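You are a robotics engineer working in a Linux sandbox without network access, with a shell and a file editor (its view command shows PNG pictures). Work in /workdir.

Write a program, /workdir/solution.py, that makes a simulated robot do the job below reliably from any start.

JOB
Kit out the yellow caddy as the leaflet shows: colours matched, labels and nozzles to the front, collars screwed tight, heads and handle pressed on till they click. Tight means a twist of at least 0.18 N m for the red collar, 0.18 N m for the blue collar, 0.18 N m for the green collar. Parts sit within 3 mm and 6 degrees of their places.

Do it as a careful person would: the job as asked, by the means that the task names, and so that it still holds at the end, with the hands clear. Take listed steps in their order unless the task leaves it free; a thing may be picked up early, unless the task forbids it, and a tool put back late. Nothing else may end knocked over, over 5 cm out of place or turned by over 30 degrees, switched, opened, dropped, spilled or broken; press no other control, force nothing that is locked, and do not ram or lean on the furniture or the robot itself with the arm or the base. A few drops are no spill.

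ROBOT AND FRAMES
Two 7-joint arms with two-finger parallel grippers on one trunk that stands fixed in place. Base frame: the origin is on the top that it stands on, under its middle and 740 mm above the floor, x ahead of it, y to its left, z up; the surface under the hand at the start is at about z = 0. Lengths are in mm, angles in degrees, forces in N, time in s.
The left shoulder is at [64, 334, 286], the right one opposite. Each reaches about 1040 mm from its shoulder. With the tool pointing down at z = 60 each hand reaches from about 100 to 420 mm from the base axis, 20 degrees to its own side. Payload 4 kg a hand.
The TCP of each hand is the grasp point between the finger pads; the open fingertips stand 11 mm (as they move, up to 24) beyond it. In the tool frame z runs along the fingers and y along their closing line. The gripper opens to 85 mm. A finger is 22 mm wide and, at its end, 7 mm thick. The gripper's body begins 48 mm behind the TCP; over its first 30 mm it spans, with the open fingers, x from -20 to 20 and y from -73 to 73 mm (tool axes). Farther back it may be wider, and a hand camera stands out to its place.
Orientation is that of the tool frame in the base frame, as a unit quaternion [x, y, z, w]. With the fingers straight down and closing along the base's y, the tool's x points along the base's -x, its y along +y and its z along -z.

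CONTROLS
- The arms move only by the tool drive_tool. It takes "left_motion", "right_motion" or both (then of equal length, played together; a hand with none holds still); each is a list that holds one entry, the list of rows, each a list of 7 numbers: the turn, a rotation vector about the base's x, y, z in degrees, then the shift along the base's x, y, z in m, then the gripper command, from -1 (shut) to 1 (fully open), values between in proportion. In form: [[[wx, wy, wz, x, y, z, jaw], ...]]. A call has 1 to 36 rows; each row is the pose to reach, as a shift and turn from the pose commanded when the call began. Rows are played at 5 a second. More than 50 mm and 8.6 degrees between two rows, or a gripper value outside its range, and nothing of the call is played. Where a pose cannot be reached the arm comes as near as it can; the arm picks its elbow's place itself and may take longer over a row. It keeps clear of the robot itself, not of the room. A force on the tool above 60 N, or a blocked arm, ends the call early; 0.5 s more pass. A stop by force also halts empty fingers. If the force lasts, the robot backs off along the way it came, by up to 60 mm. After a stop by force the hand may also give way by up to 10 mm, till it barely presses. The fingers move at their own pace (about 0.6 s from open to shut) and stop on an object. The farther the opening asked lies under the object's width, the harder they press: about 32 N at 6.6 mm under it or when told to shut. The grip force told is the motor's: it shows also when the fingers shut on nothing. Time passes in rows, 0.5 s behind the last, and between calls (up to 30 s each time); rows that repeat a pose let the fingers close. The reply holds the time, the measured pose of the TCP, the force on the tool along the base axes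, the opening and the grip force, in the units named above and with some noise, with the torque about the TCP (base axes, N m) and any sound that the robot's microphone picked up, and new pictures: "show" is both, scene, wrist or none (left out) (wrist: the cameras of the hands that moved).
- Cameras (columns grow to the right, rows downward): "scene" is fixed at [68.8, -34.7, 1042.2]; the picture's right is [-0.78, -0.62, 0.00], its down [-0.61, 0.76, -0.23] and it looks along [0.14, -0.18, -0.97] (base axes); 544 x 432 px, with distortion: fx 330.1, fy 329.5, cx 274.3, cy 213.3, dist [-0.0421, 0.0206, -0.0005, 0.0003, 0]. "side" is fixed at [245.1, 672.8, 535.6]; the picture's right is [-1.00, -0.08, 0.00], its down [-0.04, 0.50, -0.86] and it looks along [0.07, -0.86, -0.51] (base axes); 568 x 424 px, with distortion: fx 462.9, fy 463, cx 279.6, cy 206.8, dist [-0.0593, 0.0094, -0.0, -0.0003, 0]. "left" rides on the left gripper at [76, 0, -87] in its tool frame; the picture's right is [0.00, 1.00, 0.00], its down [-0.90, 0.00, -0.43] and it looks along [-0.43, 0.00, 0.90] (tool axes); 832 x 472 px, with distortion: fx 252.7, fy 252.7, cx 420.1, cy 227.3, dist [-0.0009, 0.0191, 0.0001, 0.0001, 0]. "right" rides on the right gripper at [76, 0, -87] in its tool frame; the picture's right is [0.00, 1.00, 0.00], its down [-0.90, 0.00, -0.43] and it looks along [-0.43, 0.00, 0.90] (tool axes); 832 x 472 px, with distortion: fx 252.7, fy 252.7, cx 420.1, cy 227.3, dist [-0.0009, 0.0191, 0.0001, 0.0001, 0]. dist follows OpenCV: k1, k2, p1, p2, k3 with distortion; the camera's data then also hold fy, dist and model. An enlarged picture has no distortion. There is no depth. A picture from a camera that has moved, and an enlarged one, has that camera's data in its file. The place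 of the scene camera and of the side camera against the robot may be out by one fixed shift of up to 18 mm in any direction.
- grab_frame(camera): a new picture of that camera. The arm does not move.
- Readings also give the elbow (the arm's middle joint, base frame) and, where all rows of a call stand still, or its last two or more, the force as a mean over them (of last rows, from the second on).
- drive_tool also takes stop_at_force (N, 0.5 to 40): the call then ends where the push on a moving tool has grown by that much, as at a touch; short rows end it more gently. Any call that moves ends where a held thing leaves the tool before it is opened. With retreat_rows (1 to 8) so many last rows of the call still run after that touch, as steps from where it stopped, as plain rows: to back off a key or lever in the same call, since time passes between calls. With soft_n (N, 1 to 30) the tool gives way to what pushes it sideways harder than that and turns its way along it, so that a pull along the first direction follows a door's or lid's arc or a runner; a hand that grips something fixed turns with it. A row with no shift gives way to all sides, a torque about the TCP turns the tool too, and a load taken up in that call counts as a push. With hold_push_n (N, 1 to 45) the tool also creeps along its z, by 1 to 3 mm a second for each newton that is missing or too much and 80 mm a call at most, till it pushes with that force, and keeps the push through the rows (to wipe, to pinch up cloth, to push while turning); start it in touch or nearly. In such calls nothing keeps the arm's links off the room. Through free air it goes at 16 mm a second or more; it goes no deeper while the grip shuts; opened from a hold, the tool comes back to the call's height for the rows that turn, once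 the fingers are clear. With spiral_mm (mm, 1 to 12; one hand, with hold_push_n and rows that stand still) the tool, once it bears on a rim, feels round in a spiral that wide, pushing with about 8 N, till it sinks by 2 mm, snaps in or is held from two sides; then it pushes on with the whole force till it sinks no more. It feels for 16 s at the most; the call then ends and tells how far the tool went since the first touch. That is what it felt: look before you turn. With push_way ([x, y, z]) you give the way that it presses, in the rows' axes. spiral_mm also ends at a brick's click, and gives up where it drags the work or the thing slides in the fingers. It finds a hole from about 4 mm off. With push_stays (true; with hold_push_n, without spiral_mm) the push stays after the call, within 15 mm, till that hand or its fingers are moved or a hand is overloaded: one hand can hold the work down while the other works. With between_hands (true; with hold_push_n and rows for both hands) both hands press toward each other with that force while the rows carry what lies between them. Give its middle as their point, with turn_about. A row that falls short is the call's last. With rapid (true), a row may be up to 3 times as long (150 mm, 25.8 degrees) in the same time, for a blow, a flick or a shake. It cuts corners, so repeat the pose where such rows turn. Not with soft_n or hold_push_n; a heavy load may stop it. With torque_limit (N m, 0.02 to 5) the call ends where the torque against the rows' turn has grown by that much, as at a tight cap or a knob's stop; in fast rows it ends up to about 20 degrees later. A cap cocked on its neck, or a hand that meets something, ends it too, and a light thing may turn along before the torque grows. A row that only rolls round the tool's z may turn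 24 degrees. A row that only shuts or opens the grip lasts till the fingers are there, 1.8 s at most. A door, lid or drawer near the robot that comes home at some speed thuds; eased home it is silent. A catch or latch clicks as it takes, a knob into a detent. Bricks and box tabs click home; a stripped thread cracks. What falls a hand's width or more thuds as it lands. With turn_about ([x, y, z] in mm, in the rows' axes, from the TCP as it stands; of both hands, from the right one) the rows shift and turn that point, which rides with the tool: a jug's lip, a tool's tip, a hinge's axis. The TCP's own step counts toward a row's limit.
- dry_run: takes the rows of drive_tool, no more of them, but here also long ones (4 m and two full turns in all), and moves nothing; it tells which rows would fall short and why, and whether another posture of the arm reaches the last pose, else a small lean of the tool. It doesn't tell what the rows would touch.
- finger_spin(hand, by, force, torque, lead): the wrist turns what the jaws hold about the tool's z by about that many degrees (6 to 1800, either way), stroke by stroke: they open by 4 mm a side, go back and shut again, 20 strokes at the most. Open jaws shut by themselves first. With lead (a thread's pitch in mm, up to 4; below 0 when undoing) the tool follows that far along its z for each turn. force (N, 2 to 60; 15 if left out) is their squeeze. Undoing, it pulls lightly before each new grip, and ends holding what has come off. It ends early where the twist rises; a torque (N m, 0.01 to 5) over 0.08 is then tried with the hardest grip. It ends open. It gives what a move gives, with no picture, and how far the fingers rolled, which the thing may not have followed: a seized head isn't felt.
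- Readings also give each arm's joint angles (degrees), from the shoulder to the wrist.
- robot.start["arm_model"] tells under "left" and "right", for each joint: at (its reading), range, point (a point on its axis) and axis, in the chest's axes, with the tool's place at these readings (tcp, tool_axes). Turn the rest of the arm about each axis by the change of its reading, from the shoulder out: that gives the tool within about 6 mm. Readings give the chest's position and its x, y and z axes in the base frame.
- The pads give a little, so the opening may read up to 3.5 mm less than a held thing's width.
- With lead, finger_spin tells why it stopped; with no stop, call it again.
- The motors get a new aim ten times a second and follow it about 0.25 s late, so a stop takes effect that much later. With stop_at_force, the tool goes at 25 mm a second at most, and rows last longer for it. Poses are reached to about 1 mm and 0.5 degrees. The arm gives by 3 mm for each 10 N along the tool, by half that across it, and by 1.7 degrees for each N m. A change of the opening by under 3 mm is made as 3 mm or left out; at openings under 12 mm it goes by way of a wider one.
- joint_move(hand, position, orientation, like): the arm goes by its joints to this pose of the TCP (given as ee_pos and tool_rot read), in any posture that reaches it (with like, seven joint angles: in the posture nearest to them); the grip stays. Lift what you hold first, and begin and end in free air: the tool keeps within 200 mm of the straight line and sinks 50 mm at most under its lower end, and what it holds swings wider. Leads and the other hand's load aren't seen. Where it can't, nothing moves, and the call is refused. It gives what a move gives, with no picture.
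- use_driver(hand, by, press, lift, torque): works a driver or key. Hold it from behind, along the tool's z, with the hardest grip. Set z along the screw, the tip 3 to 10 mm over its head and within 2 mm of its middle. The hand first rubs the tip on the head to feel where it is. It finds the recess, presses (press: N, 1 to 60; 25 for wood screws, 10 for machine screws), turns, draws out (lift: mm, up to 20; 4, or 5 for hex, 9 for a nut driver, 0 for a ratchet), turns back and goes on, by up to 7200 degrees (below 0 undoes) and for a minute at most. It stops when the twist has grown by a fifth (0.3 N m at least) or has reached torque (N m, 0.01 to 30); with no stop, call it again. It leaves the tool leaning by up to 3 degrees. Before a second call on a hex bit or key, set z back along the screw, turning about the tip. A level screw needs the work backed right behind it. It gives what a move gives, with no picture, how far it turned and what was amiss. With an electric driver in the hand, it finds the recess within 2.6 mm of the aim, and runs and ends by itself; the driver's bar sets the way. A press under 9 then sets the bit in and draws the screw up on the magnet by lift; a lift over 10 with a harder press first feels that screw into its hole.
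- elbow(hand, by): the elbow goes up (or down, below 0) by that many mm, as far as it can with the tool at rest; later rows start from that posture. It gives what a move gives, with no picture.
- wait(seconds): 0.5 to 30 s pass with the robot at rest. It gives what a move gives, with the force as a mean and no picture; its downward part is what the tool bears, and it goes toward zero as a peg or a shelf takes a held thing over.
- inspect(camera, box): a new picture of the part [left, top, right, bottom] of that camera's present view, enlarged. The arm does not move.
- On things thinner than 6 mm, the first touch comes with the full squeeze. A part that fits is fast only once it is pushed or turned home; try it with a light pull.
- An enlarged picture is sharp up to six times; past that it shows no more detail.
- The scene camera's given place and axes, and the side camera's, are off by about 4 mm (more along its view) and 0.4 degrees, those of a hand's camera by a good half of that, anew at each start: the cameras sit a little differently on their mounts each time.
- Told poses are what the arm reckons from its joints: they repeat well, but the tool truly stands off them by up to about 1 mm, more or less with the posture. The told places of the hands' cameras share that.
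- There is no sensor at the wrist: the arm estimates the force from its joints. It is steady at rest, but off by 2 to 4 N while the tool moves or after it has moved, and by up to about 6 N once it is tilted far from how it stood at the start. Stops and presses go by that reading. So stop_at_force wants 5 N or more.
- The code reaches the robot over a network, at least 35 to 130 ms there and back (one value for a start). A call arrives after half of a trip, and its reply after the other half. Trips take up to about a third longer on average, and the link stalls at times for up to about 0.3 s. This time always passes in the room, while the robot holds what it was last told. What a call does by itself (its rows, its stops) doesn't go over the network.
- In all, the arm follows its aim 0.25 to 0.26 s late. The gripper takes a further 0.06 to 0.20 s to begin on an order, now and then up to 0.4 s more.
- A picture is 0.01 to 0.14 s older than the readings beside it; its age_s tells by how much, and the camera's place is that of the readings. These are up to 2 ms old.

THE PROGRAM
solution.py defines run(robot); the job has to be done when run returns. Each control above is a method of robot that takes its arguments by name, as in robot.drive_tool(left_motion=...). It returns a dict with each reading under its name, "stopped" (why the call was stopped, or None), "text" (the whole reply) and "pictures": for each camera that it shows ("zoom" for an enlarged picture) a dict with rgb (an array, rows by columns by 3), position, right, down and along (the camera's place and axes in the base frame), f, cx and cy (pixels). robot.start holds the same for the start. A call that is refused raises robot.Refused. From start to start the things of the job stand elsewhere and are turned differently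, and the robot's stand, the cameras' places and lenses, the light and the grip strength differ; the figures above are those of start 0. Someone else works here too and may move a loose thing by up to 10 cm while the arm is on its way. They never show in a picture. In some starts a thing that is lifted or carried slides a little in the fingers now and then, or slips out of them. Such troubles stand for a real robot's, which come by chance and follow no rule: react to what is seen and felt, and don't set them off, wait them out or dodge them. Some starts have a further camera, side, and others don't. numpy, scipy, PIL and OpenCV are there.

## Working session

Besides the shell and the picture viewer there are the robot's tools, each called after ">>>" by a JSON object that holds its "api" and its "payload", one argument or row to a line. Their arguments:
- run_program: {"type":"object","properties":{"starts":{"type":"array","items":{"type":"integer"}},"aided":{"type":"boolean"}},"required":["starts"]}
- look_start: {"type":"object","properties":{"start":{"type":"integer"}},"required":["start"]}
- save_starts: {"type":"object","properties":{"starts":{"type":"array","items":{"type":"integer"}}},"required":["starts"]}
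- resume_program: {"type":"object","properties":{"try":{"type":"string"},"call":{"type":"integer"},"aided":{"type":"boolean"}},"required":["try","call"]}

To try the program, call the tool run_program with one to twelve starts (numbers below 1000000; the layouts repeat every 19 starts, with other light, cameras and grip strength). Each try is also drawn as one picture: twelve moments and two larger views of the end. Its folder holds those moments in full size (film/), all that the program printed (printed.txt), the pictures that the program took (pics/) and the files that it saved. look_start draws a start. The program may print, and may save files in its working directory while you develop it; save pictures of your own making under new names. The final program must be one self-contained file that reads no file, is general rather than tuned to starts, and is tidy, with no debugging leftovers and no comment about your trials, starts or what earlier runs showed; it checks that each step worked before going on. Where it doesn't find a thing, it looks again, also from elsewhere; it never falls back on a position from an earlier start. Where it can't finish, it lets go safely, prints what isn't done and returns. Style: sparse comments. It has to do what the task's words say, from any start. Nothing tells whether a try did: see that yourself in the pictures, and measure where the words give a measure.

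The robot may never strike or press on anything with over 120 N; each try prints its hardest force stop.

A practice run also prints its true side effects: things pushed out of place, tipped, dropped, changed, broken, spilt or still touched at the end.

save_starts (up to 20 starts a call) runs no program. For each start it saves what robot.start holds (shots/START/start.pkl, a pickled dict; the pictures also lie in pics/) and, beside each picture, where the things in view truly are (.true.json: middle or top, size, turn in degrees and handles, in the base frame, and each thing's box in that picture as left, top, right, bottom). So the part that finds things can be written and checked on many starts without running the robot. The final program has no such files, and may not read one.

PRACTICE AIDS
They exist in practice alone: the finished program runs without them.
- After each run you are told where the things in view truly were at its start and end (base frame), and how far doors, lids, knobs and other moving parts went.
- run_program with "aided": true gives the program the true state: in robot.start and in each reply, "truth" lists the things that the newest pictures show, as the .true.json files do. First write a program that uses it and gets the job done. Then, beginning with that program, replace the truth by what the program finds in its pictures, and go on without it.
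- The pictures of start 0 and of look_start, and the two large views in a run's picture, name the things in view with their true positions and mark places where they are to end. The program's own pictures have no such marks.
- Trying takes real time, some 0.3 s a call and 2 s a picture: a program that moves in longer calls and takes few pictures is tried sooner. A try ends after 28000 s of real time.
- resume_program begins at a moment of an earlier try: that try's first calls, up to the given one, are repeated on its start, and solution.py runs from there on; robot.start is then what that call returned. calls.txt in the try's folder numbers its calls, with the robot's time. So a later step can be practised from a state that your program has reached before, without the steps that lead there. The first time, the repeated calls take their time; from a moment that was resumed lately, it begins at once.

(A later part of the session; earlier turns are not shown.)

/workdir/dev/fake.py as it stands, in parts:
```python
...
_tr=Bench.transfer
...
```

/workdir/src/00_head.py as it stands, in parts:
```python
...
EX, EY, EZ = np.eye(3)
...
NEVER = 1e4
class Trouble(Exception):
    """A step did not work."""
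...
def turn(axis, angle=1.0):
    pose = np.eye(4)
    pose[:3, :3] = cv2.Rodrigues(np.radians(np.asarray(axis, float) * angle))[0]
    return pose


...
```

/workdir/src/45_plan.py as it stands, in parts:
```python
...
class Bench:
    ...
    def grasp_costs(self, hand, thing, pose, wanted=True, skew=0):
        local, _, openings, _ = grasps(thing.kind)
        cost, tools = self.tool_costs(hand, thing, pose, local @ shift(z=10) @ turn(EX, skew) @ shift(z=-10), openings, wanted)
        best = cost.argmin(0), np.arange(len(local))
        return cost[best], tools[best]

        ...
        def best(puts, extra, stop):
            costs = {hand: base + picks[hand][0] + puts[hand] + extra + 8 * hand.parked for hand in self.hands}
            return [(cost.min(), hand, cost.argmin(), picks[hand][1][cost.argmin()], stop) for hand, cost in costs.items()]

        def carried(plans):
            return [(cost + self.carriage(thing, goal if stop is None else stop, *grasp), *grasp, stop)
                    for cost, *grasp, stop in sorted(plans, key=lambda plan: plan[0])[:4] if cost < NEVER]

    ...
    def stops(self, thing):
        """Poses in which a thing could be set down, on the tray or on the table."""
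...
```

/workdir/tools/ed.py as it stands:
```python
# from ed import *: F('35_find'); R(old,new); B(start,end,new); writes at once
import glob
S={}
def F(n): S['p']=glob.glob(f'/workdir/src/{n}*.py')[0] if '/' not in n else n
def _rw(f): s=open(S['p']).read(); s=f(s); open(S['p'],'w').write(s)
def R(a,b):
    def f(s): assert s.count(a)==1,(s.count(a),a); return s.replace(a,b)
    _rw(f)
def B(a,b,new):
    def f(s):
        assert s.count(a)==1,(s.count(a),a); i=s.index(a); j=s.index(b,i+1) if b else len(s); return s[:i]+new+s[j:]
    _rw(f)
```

View /tmp/a.png

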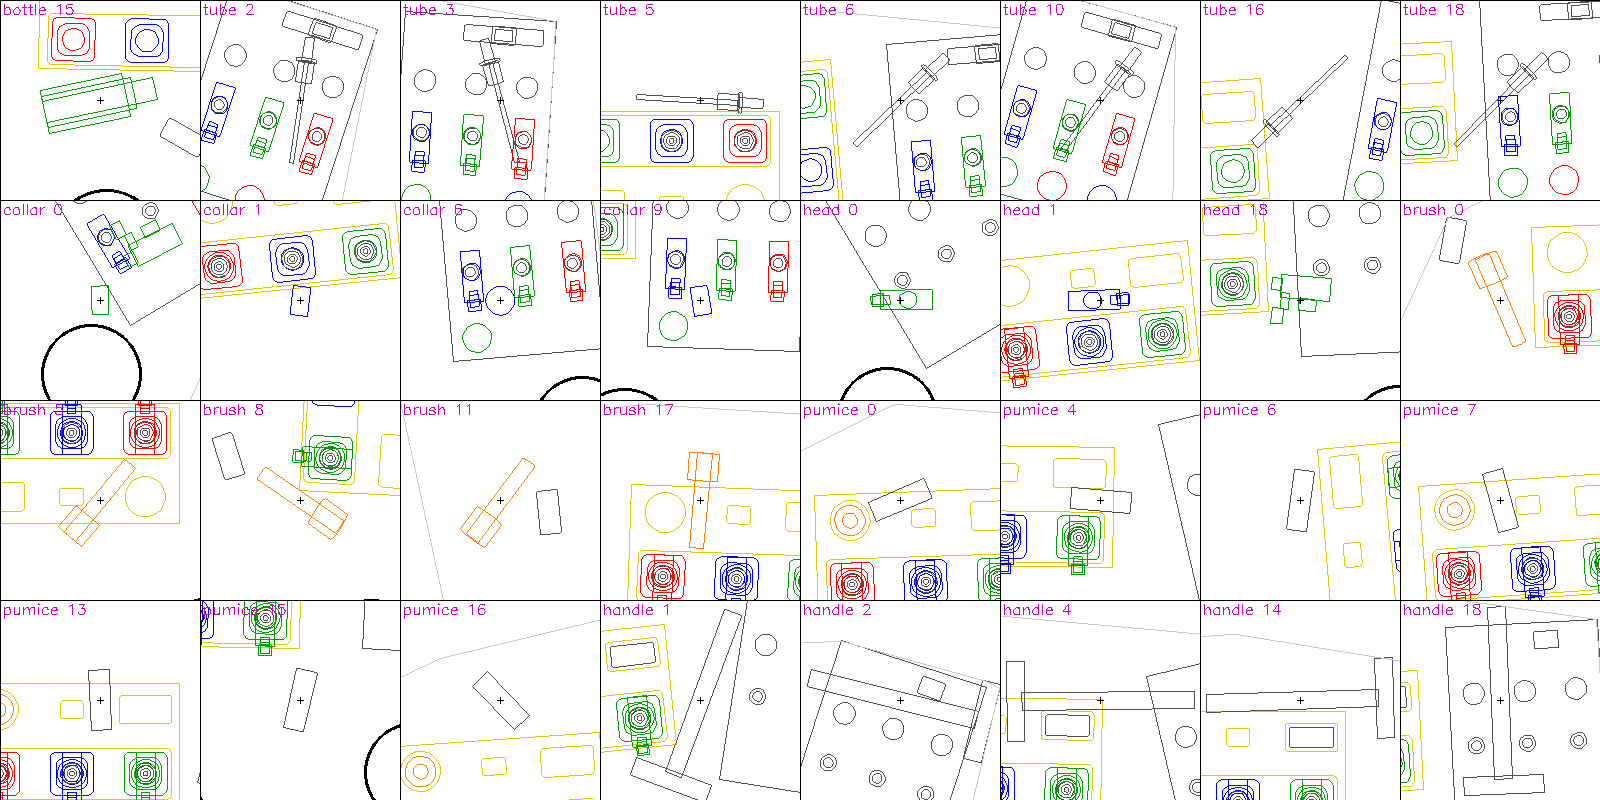

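```bash
cd /workdir && export OMP_NUM_THREADS=1 OPENBLAS_NUM_THREADS=1; PYTHONPATH=tools python3 - <<'E'
from ed import *
F('15')
R("""    [((0, 0, 100), EX, 54, (24, 17), 0), ((0, 0, 100), EY, 54, (24, 17), 0),
""","""    [*[((0, 0, z), axis, 54, depths, cost) for axis in (EX, EY)
       for z, depths, cost in ((100, (24, 17), 0), (85, (6,), 50), (50, (8,), 80), (15, (8,), 120))],
""")
R("    None, None, [((0, 0, 18), EX, 12, (13, 9, 5), 0)], [turn(EX, 85.5)]","""    None, None,
    [((0, 0, 18), EX, 12, (13, 9, 5), 0), ((0, 0, -13), EX, 19, (6,), 100), *[((0, 0, z), EX, 6, (2.5,), 200) for z in (-50, -95)]],
    [turn(EX, 85.5)]""")
R("[((0, 0, 11), EX, 36, (9, 6.5, 4), 0)]","[((0, 0, 11), EX, 36, (9, 6.5, 4), 0), *[((0, 0, z), EX, 36, (4,), 80) for z in (6, 15)], ((0, 0, 10.5), EZ, 21, (4, -6), 80)]")
R("], [turn(EX, 180), turn(EX, 90)], 24)","],\n    [turn(EX, 180), turn(EX, 90)], 24)")
R("[((0, -1, 28), EX, 24, (15, 10), 0), ((0, -10, 26), EY, 71.5, (9, 5, 1), 30), ((0, 0, 21), EZ, 42.5, (9, 5), 40)],",
"""[((0, -1, 28), EX, 24, (15, 10, 3), 0), ((0, -10, 26), EY, 71.5, (9, 5, 1), 30), ((0, 0, 21), EZ, 42.5, (9, 5), 40),
     ((0, 0, 6), EX, 21, (5,), 100)],""")
R("[((0, 0, 100), EX, 18.3, (18, 7), 0)], ","\n    [((0, 0, 100), EX, 18.3, (18, 7), 0), ((0, 0, 70), EX, 16.5, (6, 3), 50), ((0, 0, 27), EX, 37.5, (8, 4), 80)],\n    ")
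R("None, \n","None,\n")
R("    None, None, [((0, 0, 60), EX, 55, (18, 8, 4), 0), ((0, 0, 60), EY, 26, (18,), 0)],","""    None, None,
    [((0, 0, z), axis, width, (18, 8, 3), cost) for z, cost in ((60, 0), (20, 80)) for axis, width in ((EX, 55), (EY, 26))],""")
R("    None, None, [((0, 0, 223), EY, 20, (17,), 0), ((0, 0, 160), EX, 22, (5, 2), 40)], ","""    None, None,
    [((0, 0, 223), EY, 20, (17,), 0), *[((0, 0, z), EX, 21, (5, 2), 40 + abs(z - 155)) for z in (190, 155, 110, 60)],
     *[((x, 0, 223), EZ, 22, (6,), 200) for x in (-32, 32)]],
    """)
R("self.round, self.steady = turns > 4, slice(0, 1) if stands else slice(1, 3)","self.round, self.stands = turns > 4, stands")
F('45')
R("thing.kind.rests[thing.kind.steady]","thing.kind.rests[not thing.kind.stands:]")
R("for side in (0, 180)])","for side in (0, 180)[:1 if kind.round else 2]])")
B("            detours = []\n","        cost, *plan","""            stops = list(self.stops(thing))
            costs = np.array([[self.grasp_costs(hand, thing, stop)[0] for hand in self.hands] for stop in stops])
            onward = np.array(list(ends.values()))
            for _ in range(3):
                remainders = 80 + (base + costs + onward).min((1, 2))
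                onward = np.minimum(onward, (costs + remainders[:, None, None]).min(0))
            plans += carried([plan for stop, cost, remainder in zip(stops, costs, np.minimum(remainders, NEVER / 2))
                              for plan in best(dict(zip(self.hands, cost)), remainder, stop)])
""")
R("local, openings, wanted=True):","local, openings):")
R("NEVER * ((tilt > 80) | (np.abs(tools[..., 2, 1]) > 0.36) | np.logical_not(wanted))","NEVER * ((tilt > 80) | (np.abs(tools[..., 2, 1]) > 0.36))")
R("pose, wanted=True, skew=0","pose, skew=0")
R(", openings, wanted)",", openings)")
F('dev/fake.py')
R("    r=_tr(s,t,*a);","    if any('no room' in n for n in FK.notes): raise Trouble('no room')\n    r=_tr(s,t,*a);")
E
cat > tools/drops.sh <<'E'
#!/bin/sh
# drops.sh a b words...
a=$1; b=$2; shift; shift; rm -f /tmp/d_*.txt
for w in "$@"; do echo $w; done | xargs -P2 -I{} sh -c "python3 dev/fake.py drop {} $a $b > /tmp/d_{}.txt 2>&1"; cat /tmp/d_*.txt | sed 's/  */ /g; s/there is no room to take the/NOROOM/; s/, .no room.//; s/ n[0-9]* el[0-9]*//; s/ q3 [0-9]*//' | cut -c1-210
E
chmod +x tools/drops.sh; time tools/drops.sh 0 19 bottle head tube collar brush pumice handle
```

```text
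4 green bottle [233. 326. 27.] False sag83 y-330 ['r(229 309 41|79 15) w54 >(420 400 0|0)', 'l(420 400 97|-90 0) w54', 'l(420 400 97|-90 0) w54'] ['there is no way for the right hand']
6 blue bottle [309. 114. 27.] True sag48 y-339 ['l(326 127 40|36 0) w54 >(416 282 27|90)', 'l(366 195 31|60 0) w54 >(416 282 27|90)', 'r(367 197 25|60 45) w54 >(180 200 0|0)'] []
7 green bottle [ 235. -113. 27.] True sag86 y-333 ['l(173 -113 41|0 0) w28 >(416 322 27|90)', 'l(366 235 31|60 0) w54 >(416 322 27|90)', 'r(367 237 25|60 52) w54 >(380 260 0|0)'] []
10 green bottle [206. 190. 27.] True sag75 y-330 ['r(203 219 31|95 0) w54 >(344 342 27|90)', 'l(394 255 31|-60 0) w54 >(344 342 27|90)', 'l(396 253 30|-60 45) w54 >(380 280 0|0)'] []
13 green bottle [131. -83. 27.] True sag84 y-368 ['l(125 -111 31|-103 0) w54 >(456 222 27|90)', 'l(406 135 31|-120 0) w54 >(456 222 27|90)', 'r(407 137 25|60 52) w54 >(420 -100 0|0)'] []
15 green bottle [180. 6. 27.] True sag90 y-330 ['r(167 65 39|102 15) w54 >(298 276 27|90)', 'l(385 226 31|-30 0) w54 >(324 302 27|90)', 'l(374 215 31|-60 0) w54 >(324 302 27|90)'] []
bottle 18 of 19
brush 19 of 19
0 green collar [ 152. -342. 18.] False sag42 y-359 [] ['NOROOM green collar']
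1 blue collar [234. 132. 18.] True sag98 y-352 ['r(229 133 38|174 15) w21 >(129 -120 18|90)', 'l(149 -120 29|180 37) w36', 'l(286 142 169|-54 0) w36'] []
3 green collar [ 190. -288. 19.] True sag129 y-338 ['r(186 -273 35|104 53) w36 >(151 140 18|90)', 'r(140 140 32|180 0) w36 >(129 140 18|90)', 'r(149 140 29|180 38) w36'] []
4 green collar [269. -33. 18.] True sag100 y-330 ['l(266 -35 31|129 15) w36 >(415 409 18|90)', 'l(425 391 28|-60 45) w36', 'l(265 41 169|164 0) w36'] []
5 green collar [335. 221. 11.] True sag98 y-330 ['l(348 215 24|-24 45) w36 >(425 69 18|90)', 'l(417 55 31|60 23) w36', 'l(274 265 169|-0 0) w36'] []
6 blue collar [ 217. -228. 19.] False sag39 y-345 [] ['NOROOM blue collar']
7 green collar [ 232. -100. 18.] True sag138 y-353 ['l(233 -103 31|-75 15) w36 >(385 269 18|90)', 'r(374 250 26|60 52) w36', 'r(374 250 26|60 52) w36'] ['short right(304 56 244|49 45)[ 37. 5. -18. 134. -125. 5.
9 blue collar [178. -96. 26.] False sag57 y-330 [] ['NOROOM blue collar']
11 red collar [188. 59. 18.] True sag93 y-330 ['l(185 59 31|-86 15) w36 >(440 289 18|90)', 'l(440 308 30|-90 30) w36', 'l(256 198 169|-38 0) w36'] []
13 green collar [ 198. -186. 19.] True sag130 y-427 ['r(206 -185 33|8 30) w36 >(415 -91 18|90)', 'r(425 -108 29|120 37) w36', 'r(213 -82 169|45 0) w36'] []
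15 green collar [ 239. -233. 11.] True sag110 y-359 ['r(244 -239 28|-51 23) w36 >(151 160 18|90)', 'r(140 160 32|-0 0) w36 >(129 160 18|90)', 'l(151 160 28|-0 45) w36'] []
16 blue collar [ 232. -251. 11.] False sag156 y-447 ['r(245 -248 24|14 45) w36 >(445 -229 18|90)', 'l(434 -210 26|-60 52) w36', 'l(196 -14 289|154 1) w36'] ['short left(225 -64 253|-101 37)[ 54. 54. -57. 67. -1
18 green collar [ 249. -181. 11.] True sag202 y-360 ['l(249 -186 29|-86 16) w36 >(440 -40 21|180)', 'r(439 -26 24|94 45) w36 >(445 -49 18|90)', 'l(435 -32 29|-60 38) w36'] []
collar 15 of 19
12 handle [346. -99. 17.] True sag101 y-330 ['l(371 -130 37|-52 7) w21 >(123 400 6|89)', 'l(249 400 25|-0 44) w21', 'l(335 161 253|-86 0) w20'] []
15 handle [ 411. -107. 9.] False sag67 y-330 ['r(408 -144 29|86 1) w21 >(140 277 6|89)', 'r(140 122 29|90 1) w21 >(140 277 6|89)', 'l(140 120 32|-90 7) w21 >(139 279 6|89)'] []
16 handle [ 359. -182. 9.] True sag68 y-333 ['r(305 -231 29|42 1) w21 >(119 259 6|89)', 'l(227 196 25|-30 44) w21', 'l(307 -50 253|-86 0) w20'] []
18 handle [ 327. -262. 17.] False sag89 y-349 ['l(252 -265 37|-178 7) w21 >(440 77 6|89)', 'l(440 -78 29|-90 1) w21 >(440 77 6|89)', 'r(440 -78 29|90 1) w21 >(440 77 6|89)'] []
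handle 17 of 19
0 green head [ 206. -347. 37.] False sag62 y-344 [] ['NOROOM green head']
1 blue head [338. 128. 37.] False sag44 y-330 [] ['NOROOM blue head']
2 green head [ 279. -287. 37.] True sag182 y-477 ['r(290 -286 44|9 2) w24 >(212 184 42|174)', 'r(214 171 26|54 45) w72 >(235 183 12|90)', 'r(206 188 19|-30 15) w72'] []
5 green head [349. 227. 29.] True sag112 y-330 ['l(360 225 29|-7 2) w24 >(388 404 42|174)', 'l(386 391 26|-54 45) w72 >(435 65 12|90)', 'l(413 48 19|60 0) w72 >(405 55 12|90)'] []
6 blue head [ 218. -166. 37.] True sag117 y-330 ['l(207 -167 37|3 2) w24 >(391 180 42|174)', 'l(400 168 25|83 53) w72 >(397 195 12|90)', 'r(390 162 21|60 38) w72'] []
7 green head [ 207. -115. 29.] False sag236 y-435 ['l(209 -110 35|-110 13) w24 >(371 260 42|174)', 'l(379 250 21|80 60) w72 >(370 272 12|90)', 'r(380 233 19|90 60) w72'] ['short right(305 130 198|27 51)[ -8. 51
9 blue head [191. 4. 29.] True sag104 y-330 ['l(180 7 36|168 2) w24 >(336 392 42|174)', 'l(349 394 26|144 45) w72 >(355 403 12|90)', 'l(328 407 19|-30 0) w72 >(325 405 12|90)'] []
10 green head [ 255. -223. 37.] True sag112 y-333 ['l(254 -212 44|-85 2) w24 >(388 284 42|174)', 'l(386 271 26|-54 45) w72 >(395 277 12|90)', 'r(361 269 20|30 45) w72'] []
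11 red head [219. 22. 29.] True sag143 y-330 ['l(216 22 30|-177 16) w72 >(431 300 42|174)', 'l(439 287 23|80 60) w72 >(430 312 12|90)', 'l(440 279 21|90 37) w72'] []
12 blue head [184. 122. 29.] False sag288 y-422 ['r(173 120 36|-171 2) w24 >(131 100 42|174)', 'l(140 89 26|84 45) w72 >(255 403 12|90)', 'l(232 405 22|-30 23) w72 >(345 395 12|90)'] ['there is no way for the r
14 red head [ 220. -156. 29.] False sag136 y-330 ['l(209 -156 36|2 2) w24 >(352 356 42|174)', 'l(365 351 26|114 45) w72 >(375 355 12|90)', 'l(353 372 19|120 0) w72 >(345 365 12|90)'] ['there is no way for the r
15 green head [ 245. -228. 29.] False sag338 y-334 ['l(252 -223 29|36 6) w24 >(369 240 42|174)', 'r(361 227 23|100 60) w72 >(355 255 12|90)', 'r(379 229 20|150 45) w72'] ['short right(246 -106 265|125 29)[ 19. 
18 green head [ 229. -205. 20.] False sag27 y-343 [] ['NOROOM green head']
head 12 of 19
pumice 19 of 19
2 green dip tube [ 321. -405. 17.] False sag17 y-347 [] ['NOROOM green dip tube']
3 green dip tube [ 307. -393. 17.] False sag11 y-343 [] ['NOROOM green dip tube']
5 green dip tube [324. 137. 9.] False sag43 y-330 [] ['NOROOM green dip tube']
10 green dip tube [ 311. -314. 17.] False sag13 y-333 [] ['NOROOM green dip tube']
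18 green dip tube [ 291. -219. 17.] False sag21 y-332 [] ['NOROOM green dip tube']
tube 14 of 19
real	7m17.904s
user	13m49.114s
sys	0m17.479s
```

```bash
cd /workdir; ls; wc -l src/*.py
```

```text
build.sh
dev
pics
runs
shots
solution.py
src
start0
tools
  112 src/00_head.py
   93 src/10_mesh.py
  222 src/15_parts.py
   45 src/20_arm.py
  131 src/30_view.py
  221 src/35_find.py
  105 src/40_hand.py
  290 src/45_plan.py
  212 src/50_look.py
  290 src/55_job.py
 1721 total
```

```bash
cd /workdir; cat src/00_head.py src/15_parts.py
```

```text
"""Kits out the cleaning caddy: bottles, dip tubes, collars, heads, brush, pumice block, handle.

Lengths are in mm and angles in degrees. A pose is a 4 x 4 matrix in the base frame.
"""
import copy
import functools
import itertools

import cv2
import numpy as np
from scipy import ndimage
from scipy.spatial import ConvexHull
from scipy.spatial.transform import Rotation

EX, EY, EZ = np.eye(3)
COLOURS = ("red", "blue", "green")
NEVER = 1e4


class Trouble(Exception):
    """A step did not work."""


# ---------------------------------------------------------------- poses

def wrap(angle, period=360.0):
    return (angle + period / 2) % period - period / 2


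def unit(v):
    return v / np.maximum(np.linalg.norm(v, axis=-1, keepdims=True), 1e-9)


def shift(x=0.0, y=0.0, z=0.0):
    pose = np.eye(4)
    pose[:3, 3] = x, y, z
    return pose


def turn(axis, angle=1.0):
    pose = np.eye(4)
    pose[:3, :3] = cv2.Rodrigues(np.radians(np.asarray(axis, float) * angle))[0]
    return pose


def inverse(pose):
    return np.linalg.inv(pose)


def apply(pose, points):
    return np.asarray(points, float) @ pose[:3, :3].T + pose[:3, 3]


def apply_each(poses, points):
    return (poses[:, :3].reshape(-1, 4) @ np.c_[points, np.ones(len(points))].T).reshape(len(poses), 3, -1).transpose(0, 2, 1)


def nudged(pose, step):
    """Shifts by step[:3] and turns about the pose's own origin by step[3:], in outer axes."""
    out = pose.copy()
    out[:3, :3] = turn(step[3:])[:3, :3] @ pose[:3, :3]
    out[:3, 3] += step[:3]
    return out


def difference(a, b):
    """The step that nudges a into b."""
    spin = Rotation.from_matrix(b[:3, :3] @ a[:3, :3].T).as_rotvec(degrees=True)
    return np.r_[b[:3, 3] - a[:3, 3], spin]


def gap(a, b):
    step = difference(a, b)
    return np.linalg.norm(step[:3]), np.linalg.norm(step[3:])


def heading(v):
    return np.degrees(np.arctan2(v[1], v[0]))


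def lean(v):
    return np.degrees(np.arccos(np.clip(v[..., 2], -1, 1)))


def upright(x, y, z=0.0, yaw=0.0):
    return shift(x, y, z) @ turn(EZ, yaw)


def pointing_down(x, y, z, yaw, tilt=0.0):
    """A tool pose with its camera toward yaw; tilt swings the fingers toward the camera's side."""
    return upright(x, y, z, yaw) @ turn(EX, 180) @ turn(EY, tilt)


def raised(pose, height):
    return shift(z=max(height - pose[2, 3], 0)) @ pose


def tipping(pose):
    """A tool pose's turn away from pointing down, as a rotation vector, and its yaw without that turn."""
    tip = unit(np.cross(pose[:3, 2], EZ)) * lean(-pose[:3, 2])
    return tip, heading((turn(-tip) @ pose)[:, 0])


def along(poses, pace):
    """Even steps of pace at most from the first pose through the others."""
    marks = np.cumsum([0, *(max(np.divide(gap(a, b), (pace, 7.5))) for a, b in zip(poses, poses[1:]))])
    places = np.interp(np.linspace(0, marks[-1], int(marks[-1]) + 2)[1:-1], marks, range(len(poses)))
    return [*(nudged(poses[int(p)], p % 1 * difference(poses[int(p)], poses[int(p) + 1])) for p in places), poses[-1]]


def line(start, goal, pace):
    return along([start, goal], pace)


# ---------------------------------------------------------------- the parts

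PITCH, FRONT_ROW, BACK_ROW, FLOOR = 92.0, -38.0, 42.0, 12.0
RACK_PITCH, RACK_TOP = 64.0, 8.0


def pocket(x, y, hx, hy, r, top, n=3):
    rings = [ring(hx - inset, hy - inset, max(r - inset, 0.5), z, n)
             for inset, z in ((0, 8), (0, top), (3.5, top - 1.3), (3.5, FLOOR))]
    return capped(rings)[1:] + [x, y, 0]


class Kind:
    """What is known of a sort of part.

    solids: rounded boxes (x, y, z0, z1, half x, half y, corner radius) that stand for it in clearance checks.
    tinted, plain: tell the points of its surface that bear its colour, and those that don't.
    grips: (point, closing axis, width, depths of the fingertips past the point, cost).
    rests: the ways in which it can stand or lie, as turns of its frame.
    turns: the number of turns about its z that leave it looking the same.
    stands: whether it stays upright without a holder.
    contrast, purity: how well its edges and its colour show, as shares of the usual.
    """

    def __init__(self, mesh, solids, tinted=None, plain=None, grips=(), rests=(), turns=1, stands=True,
                 contrast=1.0, purity=1.0):
        self.mesh, self.solids, self.grips, self.turns = mesh, np.array(solids, float), grips, turns
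        self.contrast, self.purity = contrast, purity
        self.round, self.stands = turns > 4, stands
        self.rests = [shift(z=-apply(r, mesh.corners)[:, 2].min()) @ r for r in (np.eye(4), *rests)]
        count = 4000
        face = np.searchsorted(np.cumsum(mesh.areas), (np.arange(count) + 0.5) / count * mesh.areas.sum())
        u, v = (np.arange(count)[:, None] * [0.7548777, 0.5698403] % 1).T[:, :, None]
        a, b, c, d = mesh.quads[face].transpose(1, 0, 2)
        points, normals = (1 - v) * (a + u * (b - a)) + v * (d + u * (c - d)), mesh.normals[face]

        def patch(chosen):
            spots = np.c_[points, normals][chosen]
            return spots[np.linspace(0, len(spots) - 1, 200).astype(int)]

        self.tinted = patch(tinted(points, normals) if tinted else slice(None))
        self.plain = patch(plain(points, normals)) if plain else np.empty((0, 6))
        pool, hull = np.vstack([mesh.corners, points]), [mesh.middle]
        far = np.full(len(pool), np.inf)
        for _ in range(50):
            far = np.minimum(far, np.linalg.norm(pool - hull[-1], axis=1))
            hull.append(pool[far.argmax()])
        self.hull = np.array(hull)


CADDY = Kind(
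    Mesh(block(135, 75, 0, 8, 2, 2),
         *[pocket(k * PITCH, FRONT_ROW, 31.4, 31.4, 5.5, 41.1) for k in (-1, 0, 1)],
         pocket(-PITCH, BACK_ROW, 24.6, 24.6, 24.6, 44, 6),
         pocket(0, BACK_ROW, 14.8, 10.8, 3, 55),
         pocket(PITCH, BACK_ROW, 32.3, 17.8, 3, 44)),
    [(0, 0, 0, 8, 135, 75, 0), (0, FRONT_ROW, 0, 44, 124, 32, 7), (-PITCH, BACK_ROW, 0, 46, 25, 25, 25),
     (0, BACK_ROW, 0, 57, 15, 11, 4), (PITCH, BACK_ROW, 0, 46, 33, 18, 5)],
    lambda p, n: n[:, 2] > -0.5)

RACK = Kind(
    Mesh(block(94.8, 129.8, 0, RACK_TOP, 1.5, 2),
         *[lathe((13.3, RACK_TOP), (13.3, 137.5), (10.5, 137.5)) + [k * RACK_PITCH, 45, 0] for k in (-1, 0, 1)]),
    [(0, 0, -8, RACK_TOP, 95, 130, 0), (30, 108, 0, 45, 15, 11, 2),
     *[(k * RACK_PITCH, 45, 0, 137.5, 13.4, 13.4, 13.4) for k in (-1, 0, 1)],
     *[(k * RACK_PITCH, -20, 0, top, r, r, r) for k in (-1, 0, 1) for top, r in ((35, 10), (55, 6))]],
    lambda p, n: p[:, 2] > RACK_TOP - 1, purity=0.7)
RACK.plain = np.array([(*point, 0, *EZ) for t in np.linspace(-1, 1, 32)
                       for point in ((-103, 130 * t), (103, 130 * t), (95 * t, -138), (95 * t, 138))])

BOTTLE = Kind(
    Mesh(capped([*[ring(27.1, 27.1, 9.1, z) for z in (2.3, 89, 97, 99.5)],
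                 *lathe((14, 124), (13, 140), (11.3, 140), (11.3, 90))]), lines=(89, 97)),
    [(0, 0, 0, 103, 27, 27, 8), (0, 0, 0, 113, 20, 20, 12), (0, 0, 0, 140, 14, 14, 14)],
    lambda p, n: (np.abs(p[:, 2] - 93) < 4) & (np.abs(p[:, :2]).max(1) > 20),
    lambda p, n: (np.abs(p[:, 2] - 67) > 37) & (np.hypot(p[:, 0], p[:, 1]) > 12),
    [*[((0, 0, z), axis, 54, depths, cost) for axis in (EX, EY)
       for z, depths, cost in ((100, (24, 17), 0), (85, (6,), 50), (50, (8,), 80), (15, (8,), 120))],
     *[((0, 0, 133), turn(EZ, a)[:3, 0], 27.5, (10, 6), 60) for a in range(0, 180, 30)]],
    [turn(EX, 90)], 4, purity=0.55)
BOTTLE.rests[0] = np.eye(4)
LABEL = np.array([(x, -27, z, *-EY) for x in range(-14, 15, 2) for z in range(73, 85, 2)], float)

TUBE = Kind(
    Mesh(capped(lathe((3, -127.5), (3, -32), (9.4, -22), (9.4, 0), (13, 0), (13, 2.3), (6, 2.3), (6, 28), (4.5, 30), n=4)),
         lines=(30,)),
    [(0, 0, -128, 0, 3, 3, 3), (0, 0, -26, 0, 10, 10, 10), (0, 0, 0, 3, 13, 13, 13), (0, 0, 0, 30, 6, 6, 6)],
    None, None,
    [((0, 0, 18), EX, 12, (13, 9, 5), 0), ((0, 0, -13), EX, 19, (6,), 100), *[((0, 0, z), EX, 6, (2.5,), 200) for z in (-50, -95)]],
    [turn(EX, 85.5)], 24, False, 0.9, 0.8)
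TUBE.rests[0] = shift(z=137.5 - RACK_TOP)

COLLAR = Kind(
    Mesh(lathe((7.2, 21.1), (14.5, 19), (14.5, 0), (17.6, 0), (17.6, 21.2), (7.2, 21.2))),
    [(0, 0, 0, 21, 18, 18, 18)],
    lambda p, n: (np.hypot(p[:, 0], p[:, 1]) > 15) | (np.abs(n[:, 2]) > 0.5), None,
    [((0, 0, 11), EX, 36, (9, 6.5, 4), 0), *[((0, 0, z), EX, 36, (4,), 80) for z in (6, 15)], ((0, 0, 10.5), EZ, 21, (4, -6), 80)],
    [turn(EX, 180), turn(EX, 90)], 24)

HEAD = Kind(
    Mesh(slab([(20.2, 14), (26.2, 22), (18.4, 37.4), (-0.3, 42.6), (-34.7, 38.5), (-34.7, 21.4), (-11, 14)], 11.8, 1.2),
         lathe((7, 8), (7, 0), (10.5, 0), (10.5, 15), n=4),
         slab([(-46.2, 23.1), (-46.2, 36.8), (-34.8, 36.8), (-34.8, 23.1)], 7.9, 1.5),
         slab([(-23.3, 18), (-26.2, -0.4), (-33, 1.8), (-33.3, 21.7)], 5.5),
         slab([(-26.2, -0.4), (-41.7, -18.6), (-44.1, -15.9), (-33, 1.8)], 5.5), lines=(37.4,)),
    [(0, -4, 14, 42, 12, 31, 1), (0, 0, 0, 14, 10.4, 10.4, 10.4), (0, -40, 23, 38, 8, 6.5, 1),
     (0, -29, 0, 20, 5.5, 5, 1), (0, -37, -19, 0, 5.5, 7, 1)],
    lambda p, n: (p[:, 1] > -34.75) & ((p[:, 1] > -20) | (p[:, 2] > 22)),
    lambda p, n: (p[:, 1] < -38) | ((p[:, 1] < -20) & (p[:, 2] < 8)),
    [((0, -1, 28), EX, 24, (15, 10, 3), 0), ((0, -10, 26), EY, 71.5, (9, 5, 1), 30), ((0, 0, 21), EZ, 42.5, (9, 5), 40),
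     ((0, 0, 6), EX, 21, (5,), 100)],
    [turn(EY, 90), turn(EY, -90), turn(EX, 174.3)], 1, False)
HEAD.rests[0] = shift(z=35.3 - RACK_TOP) @ turn(EX, 3.7)

BRUSH = Kind(
    Mesh(capped(lathe((18, 0), (18, 23.4), (18.9, 23.5), (18.9, 31), (7.2, 40), (9.7, 110), (6, 118), n=5))),
    [(0, 0, 0, 34, 19, 19, 19), (0, 0, 0, 118, 9.3, 9.3, 9.3)],
    lambda p, n: p[:, 2] > 23, None,
    [((0, 0, 100), EX, 18.3, (18, 7), 0), ((0, 0, 70), EX, 16.5, (6, 3), 50), ((0, 0, 27), EX, 37.5, (8, 4), 80)],
    [turn(EX, 90), turn(EX, 96.4)], 24)

PUMICE = Kind(
    Mesh(capped([ring(27.5 - e, 12.8 - e, 4.3 - e, z, 2) for e, z in ((1.6, 0), (0, 2.5), (0, 72.4), (1.6, 75))])),
    [(0, 0, 0, 75, 27.5, 13, 3)],
    None, None,
    [((0, 0, z), axis, width, (18, 8, 3), cost) for z, cost in ((60, 0), (20, 80)) for axis, width in ((EX, 55), (EY, 26))],
    [turn(EX, 90), turn(EY, 90)], 2)

HANDLE = Kind(
    Mesh(block(10, 6.5, 0, 212.8, 1, 1),
         capped([ring(9.7 - e, 11 - e, 7 - e, x, 3) for x, e in ((-49.2, 3), (-45.6, 0), (45.6, 0), (49.2, 3))]
                )[..., [2, 0, 1]] + [0, 0, 223.4]),
    [(0, 0, 0, 215, 11, 7, 1), (0, 0, 212, 234, 50, 10, 3)],
    None, None,
    [((0, 0, 223), EY, 20, (17,), 0), *[((0, 0, z), EX, 21, (5, 2), 40 + abs(z - 155)) for z in (190, 155, 110, 60)],
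     *[((x, 0, 223), EZ, 22, (6,), 200) for x in (-32, 32)]],
    [turn(EX, 89)], 2, False)

HOLDERS = {kind: [(k * RACK_PITCH, y) for k in (-1, 0, 1)] for kind, y in ((TUBE, 45), (HEAD, -20), (COLLAR, -102))}
HOLDERS[HANDLE] = [(30, 108)]


class Thing:
    """One part. seat is its place in the caddy's frame, base the part that takes it, pose None where unknown."""

    def __init__(self, name, kind, colour, pose=None, seat=None, base=None):
        self.name, self.kind, self.colour, self.pose = name, kind, colour, pose
        self.seat, self.base = seat, base
        self.aboard = self.done = False
        self.fast = kind not in (COLLAR, HEAD, HANDLE)
        self.last_seen, self.label_seen, self.tried = None, None, []

    def lose(self, near=None):
        self.last_seen = self.middle if near is None else near
        self.pose, self.aboard, self.done = None, False, False

    def moved(self, pose):
        return Thing(self.name, self.kind, self.colour, pose)

    @property
    def middle(self):
        return apply(self.pose, self.kind.mesh.middle)

    def hides(self, eye, points):
        rays, middle = points - eye, self.middle - eye
        part = np.clip(rays @ middle / np.einsum("ij,ij->i", rays, rays), 0, 1)
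        hidden = np.linalg.norm(part[:, None] * rays - middle, axis=1) < self.kind.mesh.radius
        if hidden.any():
            back = inverse(self.pose)
            hidden[hidden] = self.kind.mesh.hides(apply(back, eye), apply(back, points[hidden]))
        return hidden


# ---------------------------------------------------------------- the gripper

LENS = shift(76, 0, -87) @ turn(EY, -25.5) @ turn(EZ, 90)
WIDEST = 85.0


def fingertip(width):
    """How far the fingertips stand beyond the TCP."""
    return np.sqrt(57.15 ** 2 - (width / 2 - 5) ** 2) - 32.2


def knuckles(width):
    """The (y, z) ends of a finger's inner and outer link."""
    half, tip = width / 2, fingertip(width)
    return np.array([[(12.7, -76), (half + 7.8, tip - 44)], [(55 + width / 11, -63 - width / 3.5), (half + 25, tip - 50)]])


def finger_pads(width):
    tip = fingertip(width)
    outline = [(-11, tip - 37.5), (11, tip - 37.5), (11, tip - 3), (8, tip), (-8, tip), (-11, tip - 3)]
    return [apply(turn(EZ, 90), slab(outline, 3.3)) + [0, side * (width / 2 + 3.3), 0] for side in (-1, 1)]


def gripper_outline(width):
    """Corner points of convex pieces that cover the gripper as its own camera sees it."""
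    half, tip = width / 2, fingertip(width)
    square = np.array([(-1, -1), (-1, 1), (1, 1), (1, -1)])
    sections = [(9, [(half + 7, tip - 5), (half + 14.5, tip - 5), (half + 14.5, tip - 44), (half + 7, tip - 44)]),
                (14, [(half + 5, tip - 36), (half + 16, tip - 36), (half + 30, tip - 46), (half + 5, tip - 60)]),
                (15, [(0, -47), (24, -47), (44, -80), (0, -110)])]
    sections += [(x, (link[:, None] + 6 * square).reshape(-1, 2)) for x, link in zip((20, 16), knuckles(width))]
    return [np.array([(x, side * y, z) for y, z in outline for x in (-hx, hx)])
            for hx, outline in sections for side in (-1, 1)] + [p.reshape(-1, 3) for p in finger_pads(width)]


def gripper_balls(width):
    """Balls (x, y, z, radius) that fill the gripper and the wrist; the first 24 are the pads."""
    half, tip = width / 2, fingertip(width)
    finger = [(x, half + 3.8, tip - z, 3.8) for x in (-7.2, 0, 7.2) for z in (3.8, 13, 23, 33)]
    finger += [(x, half + 9, tip - z, 5) for x in (-3.5, 3.5) for z in (11, 22, 33)]
    inner, outer = knuckles(width)
    finger += [(x, *(inner[0] + t * (inner[1] - inner[0])), 7) for x in (-12, 0, 12) for t in (0.5, 0.75, 1)]
    finger += [(x, *(outer[0] + t * (outer[1] - outer[0])), 8) for x in (-7, 7) for t in (0, 0.33, 0.67, 1)]
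    finger += [(0, 9, -61, 14), (0, 24, -80, 20), (56, 30, -153, 22), (-45, 7, -93, 16), (-45, 7, -109, 16)]
    balls = [(x, side * y, z, r) for x, y, z, r in finger for side in (-1, 1)]
    balls += [(82, 0, -99, 22), (54, 0, -114, 10), (56, 0, -153, 22)]
    return np.array(balls + [(0, 0, -z, 41) for z in (128, 165, 200, 235, 270)] + [(0, 0, -310, 55)])
```

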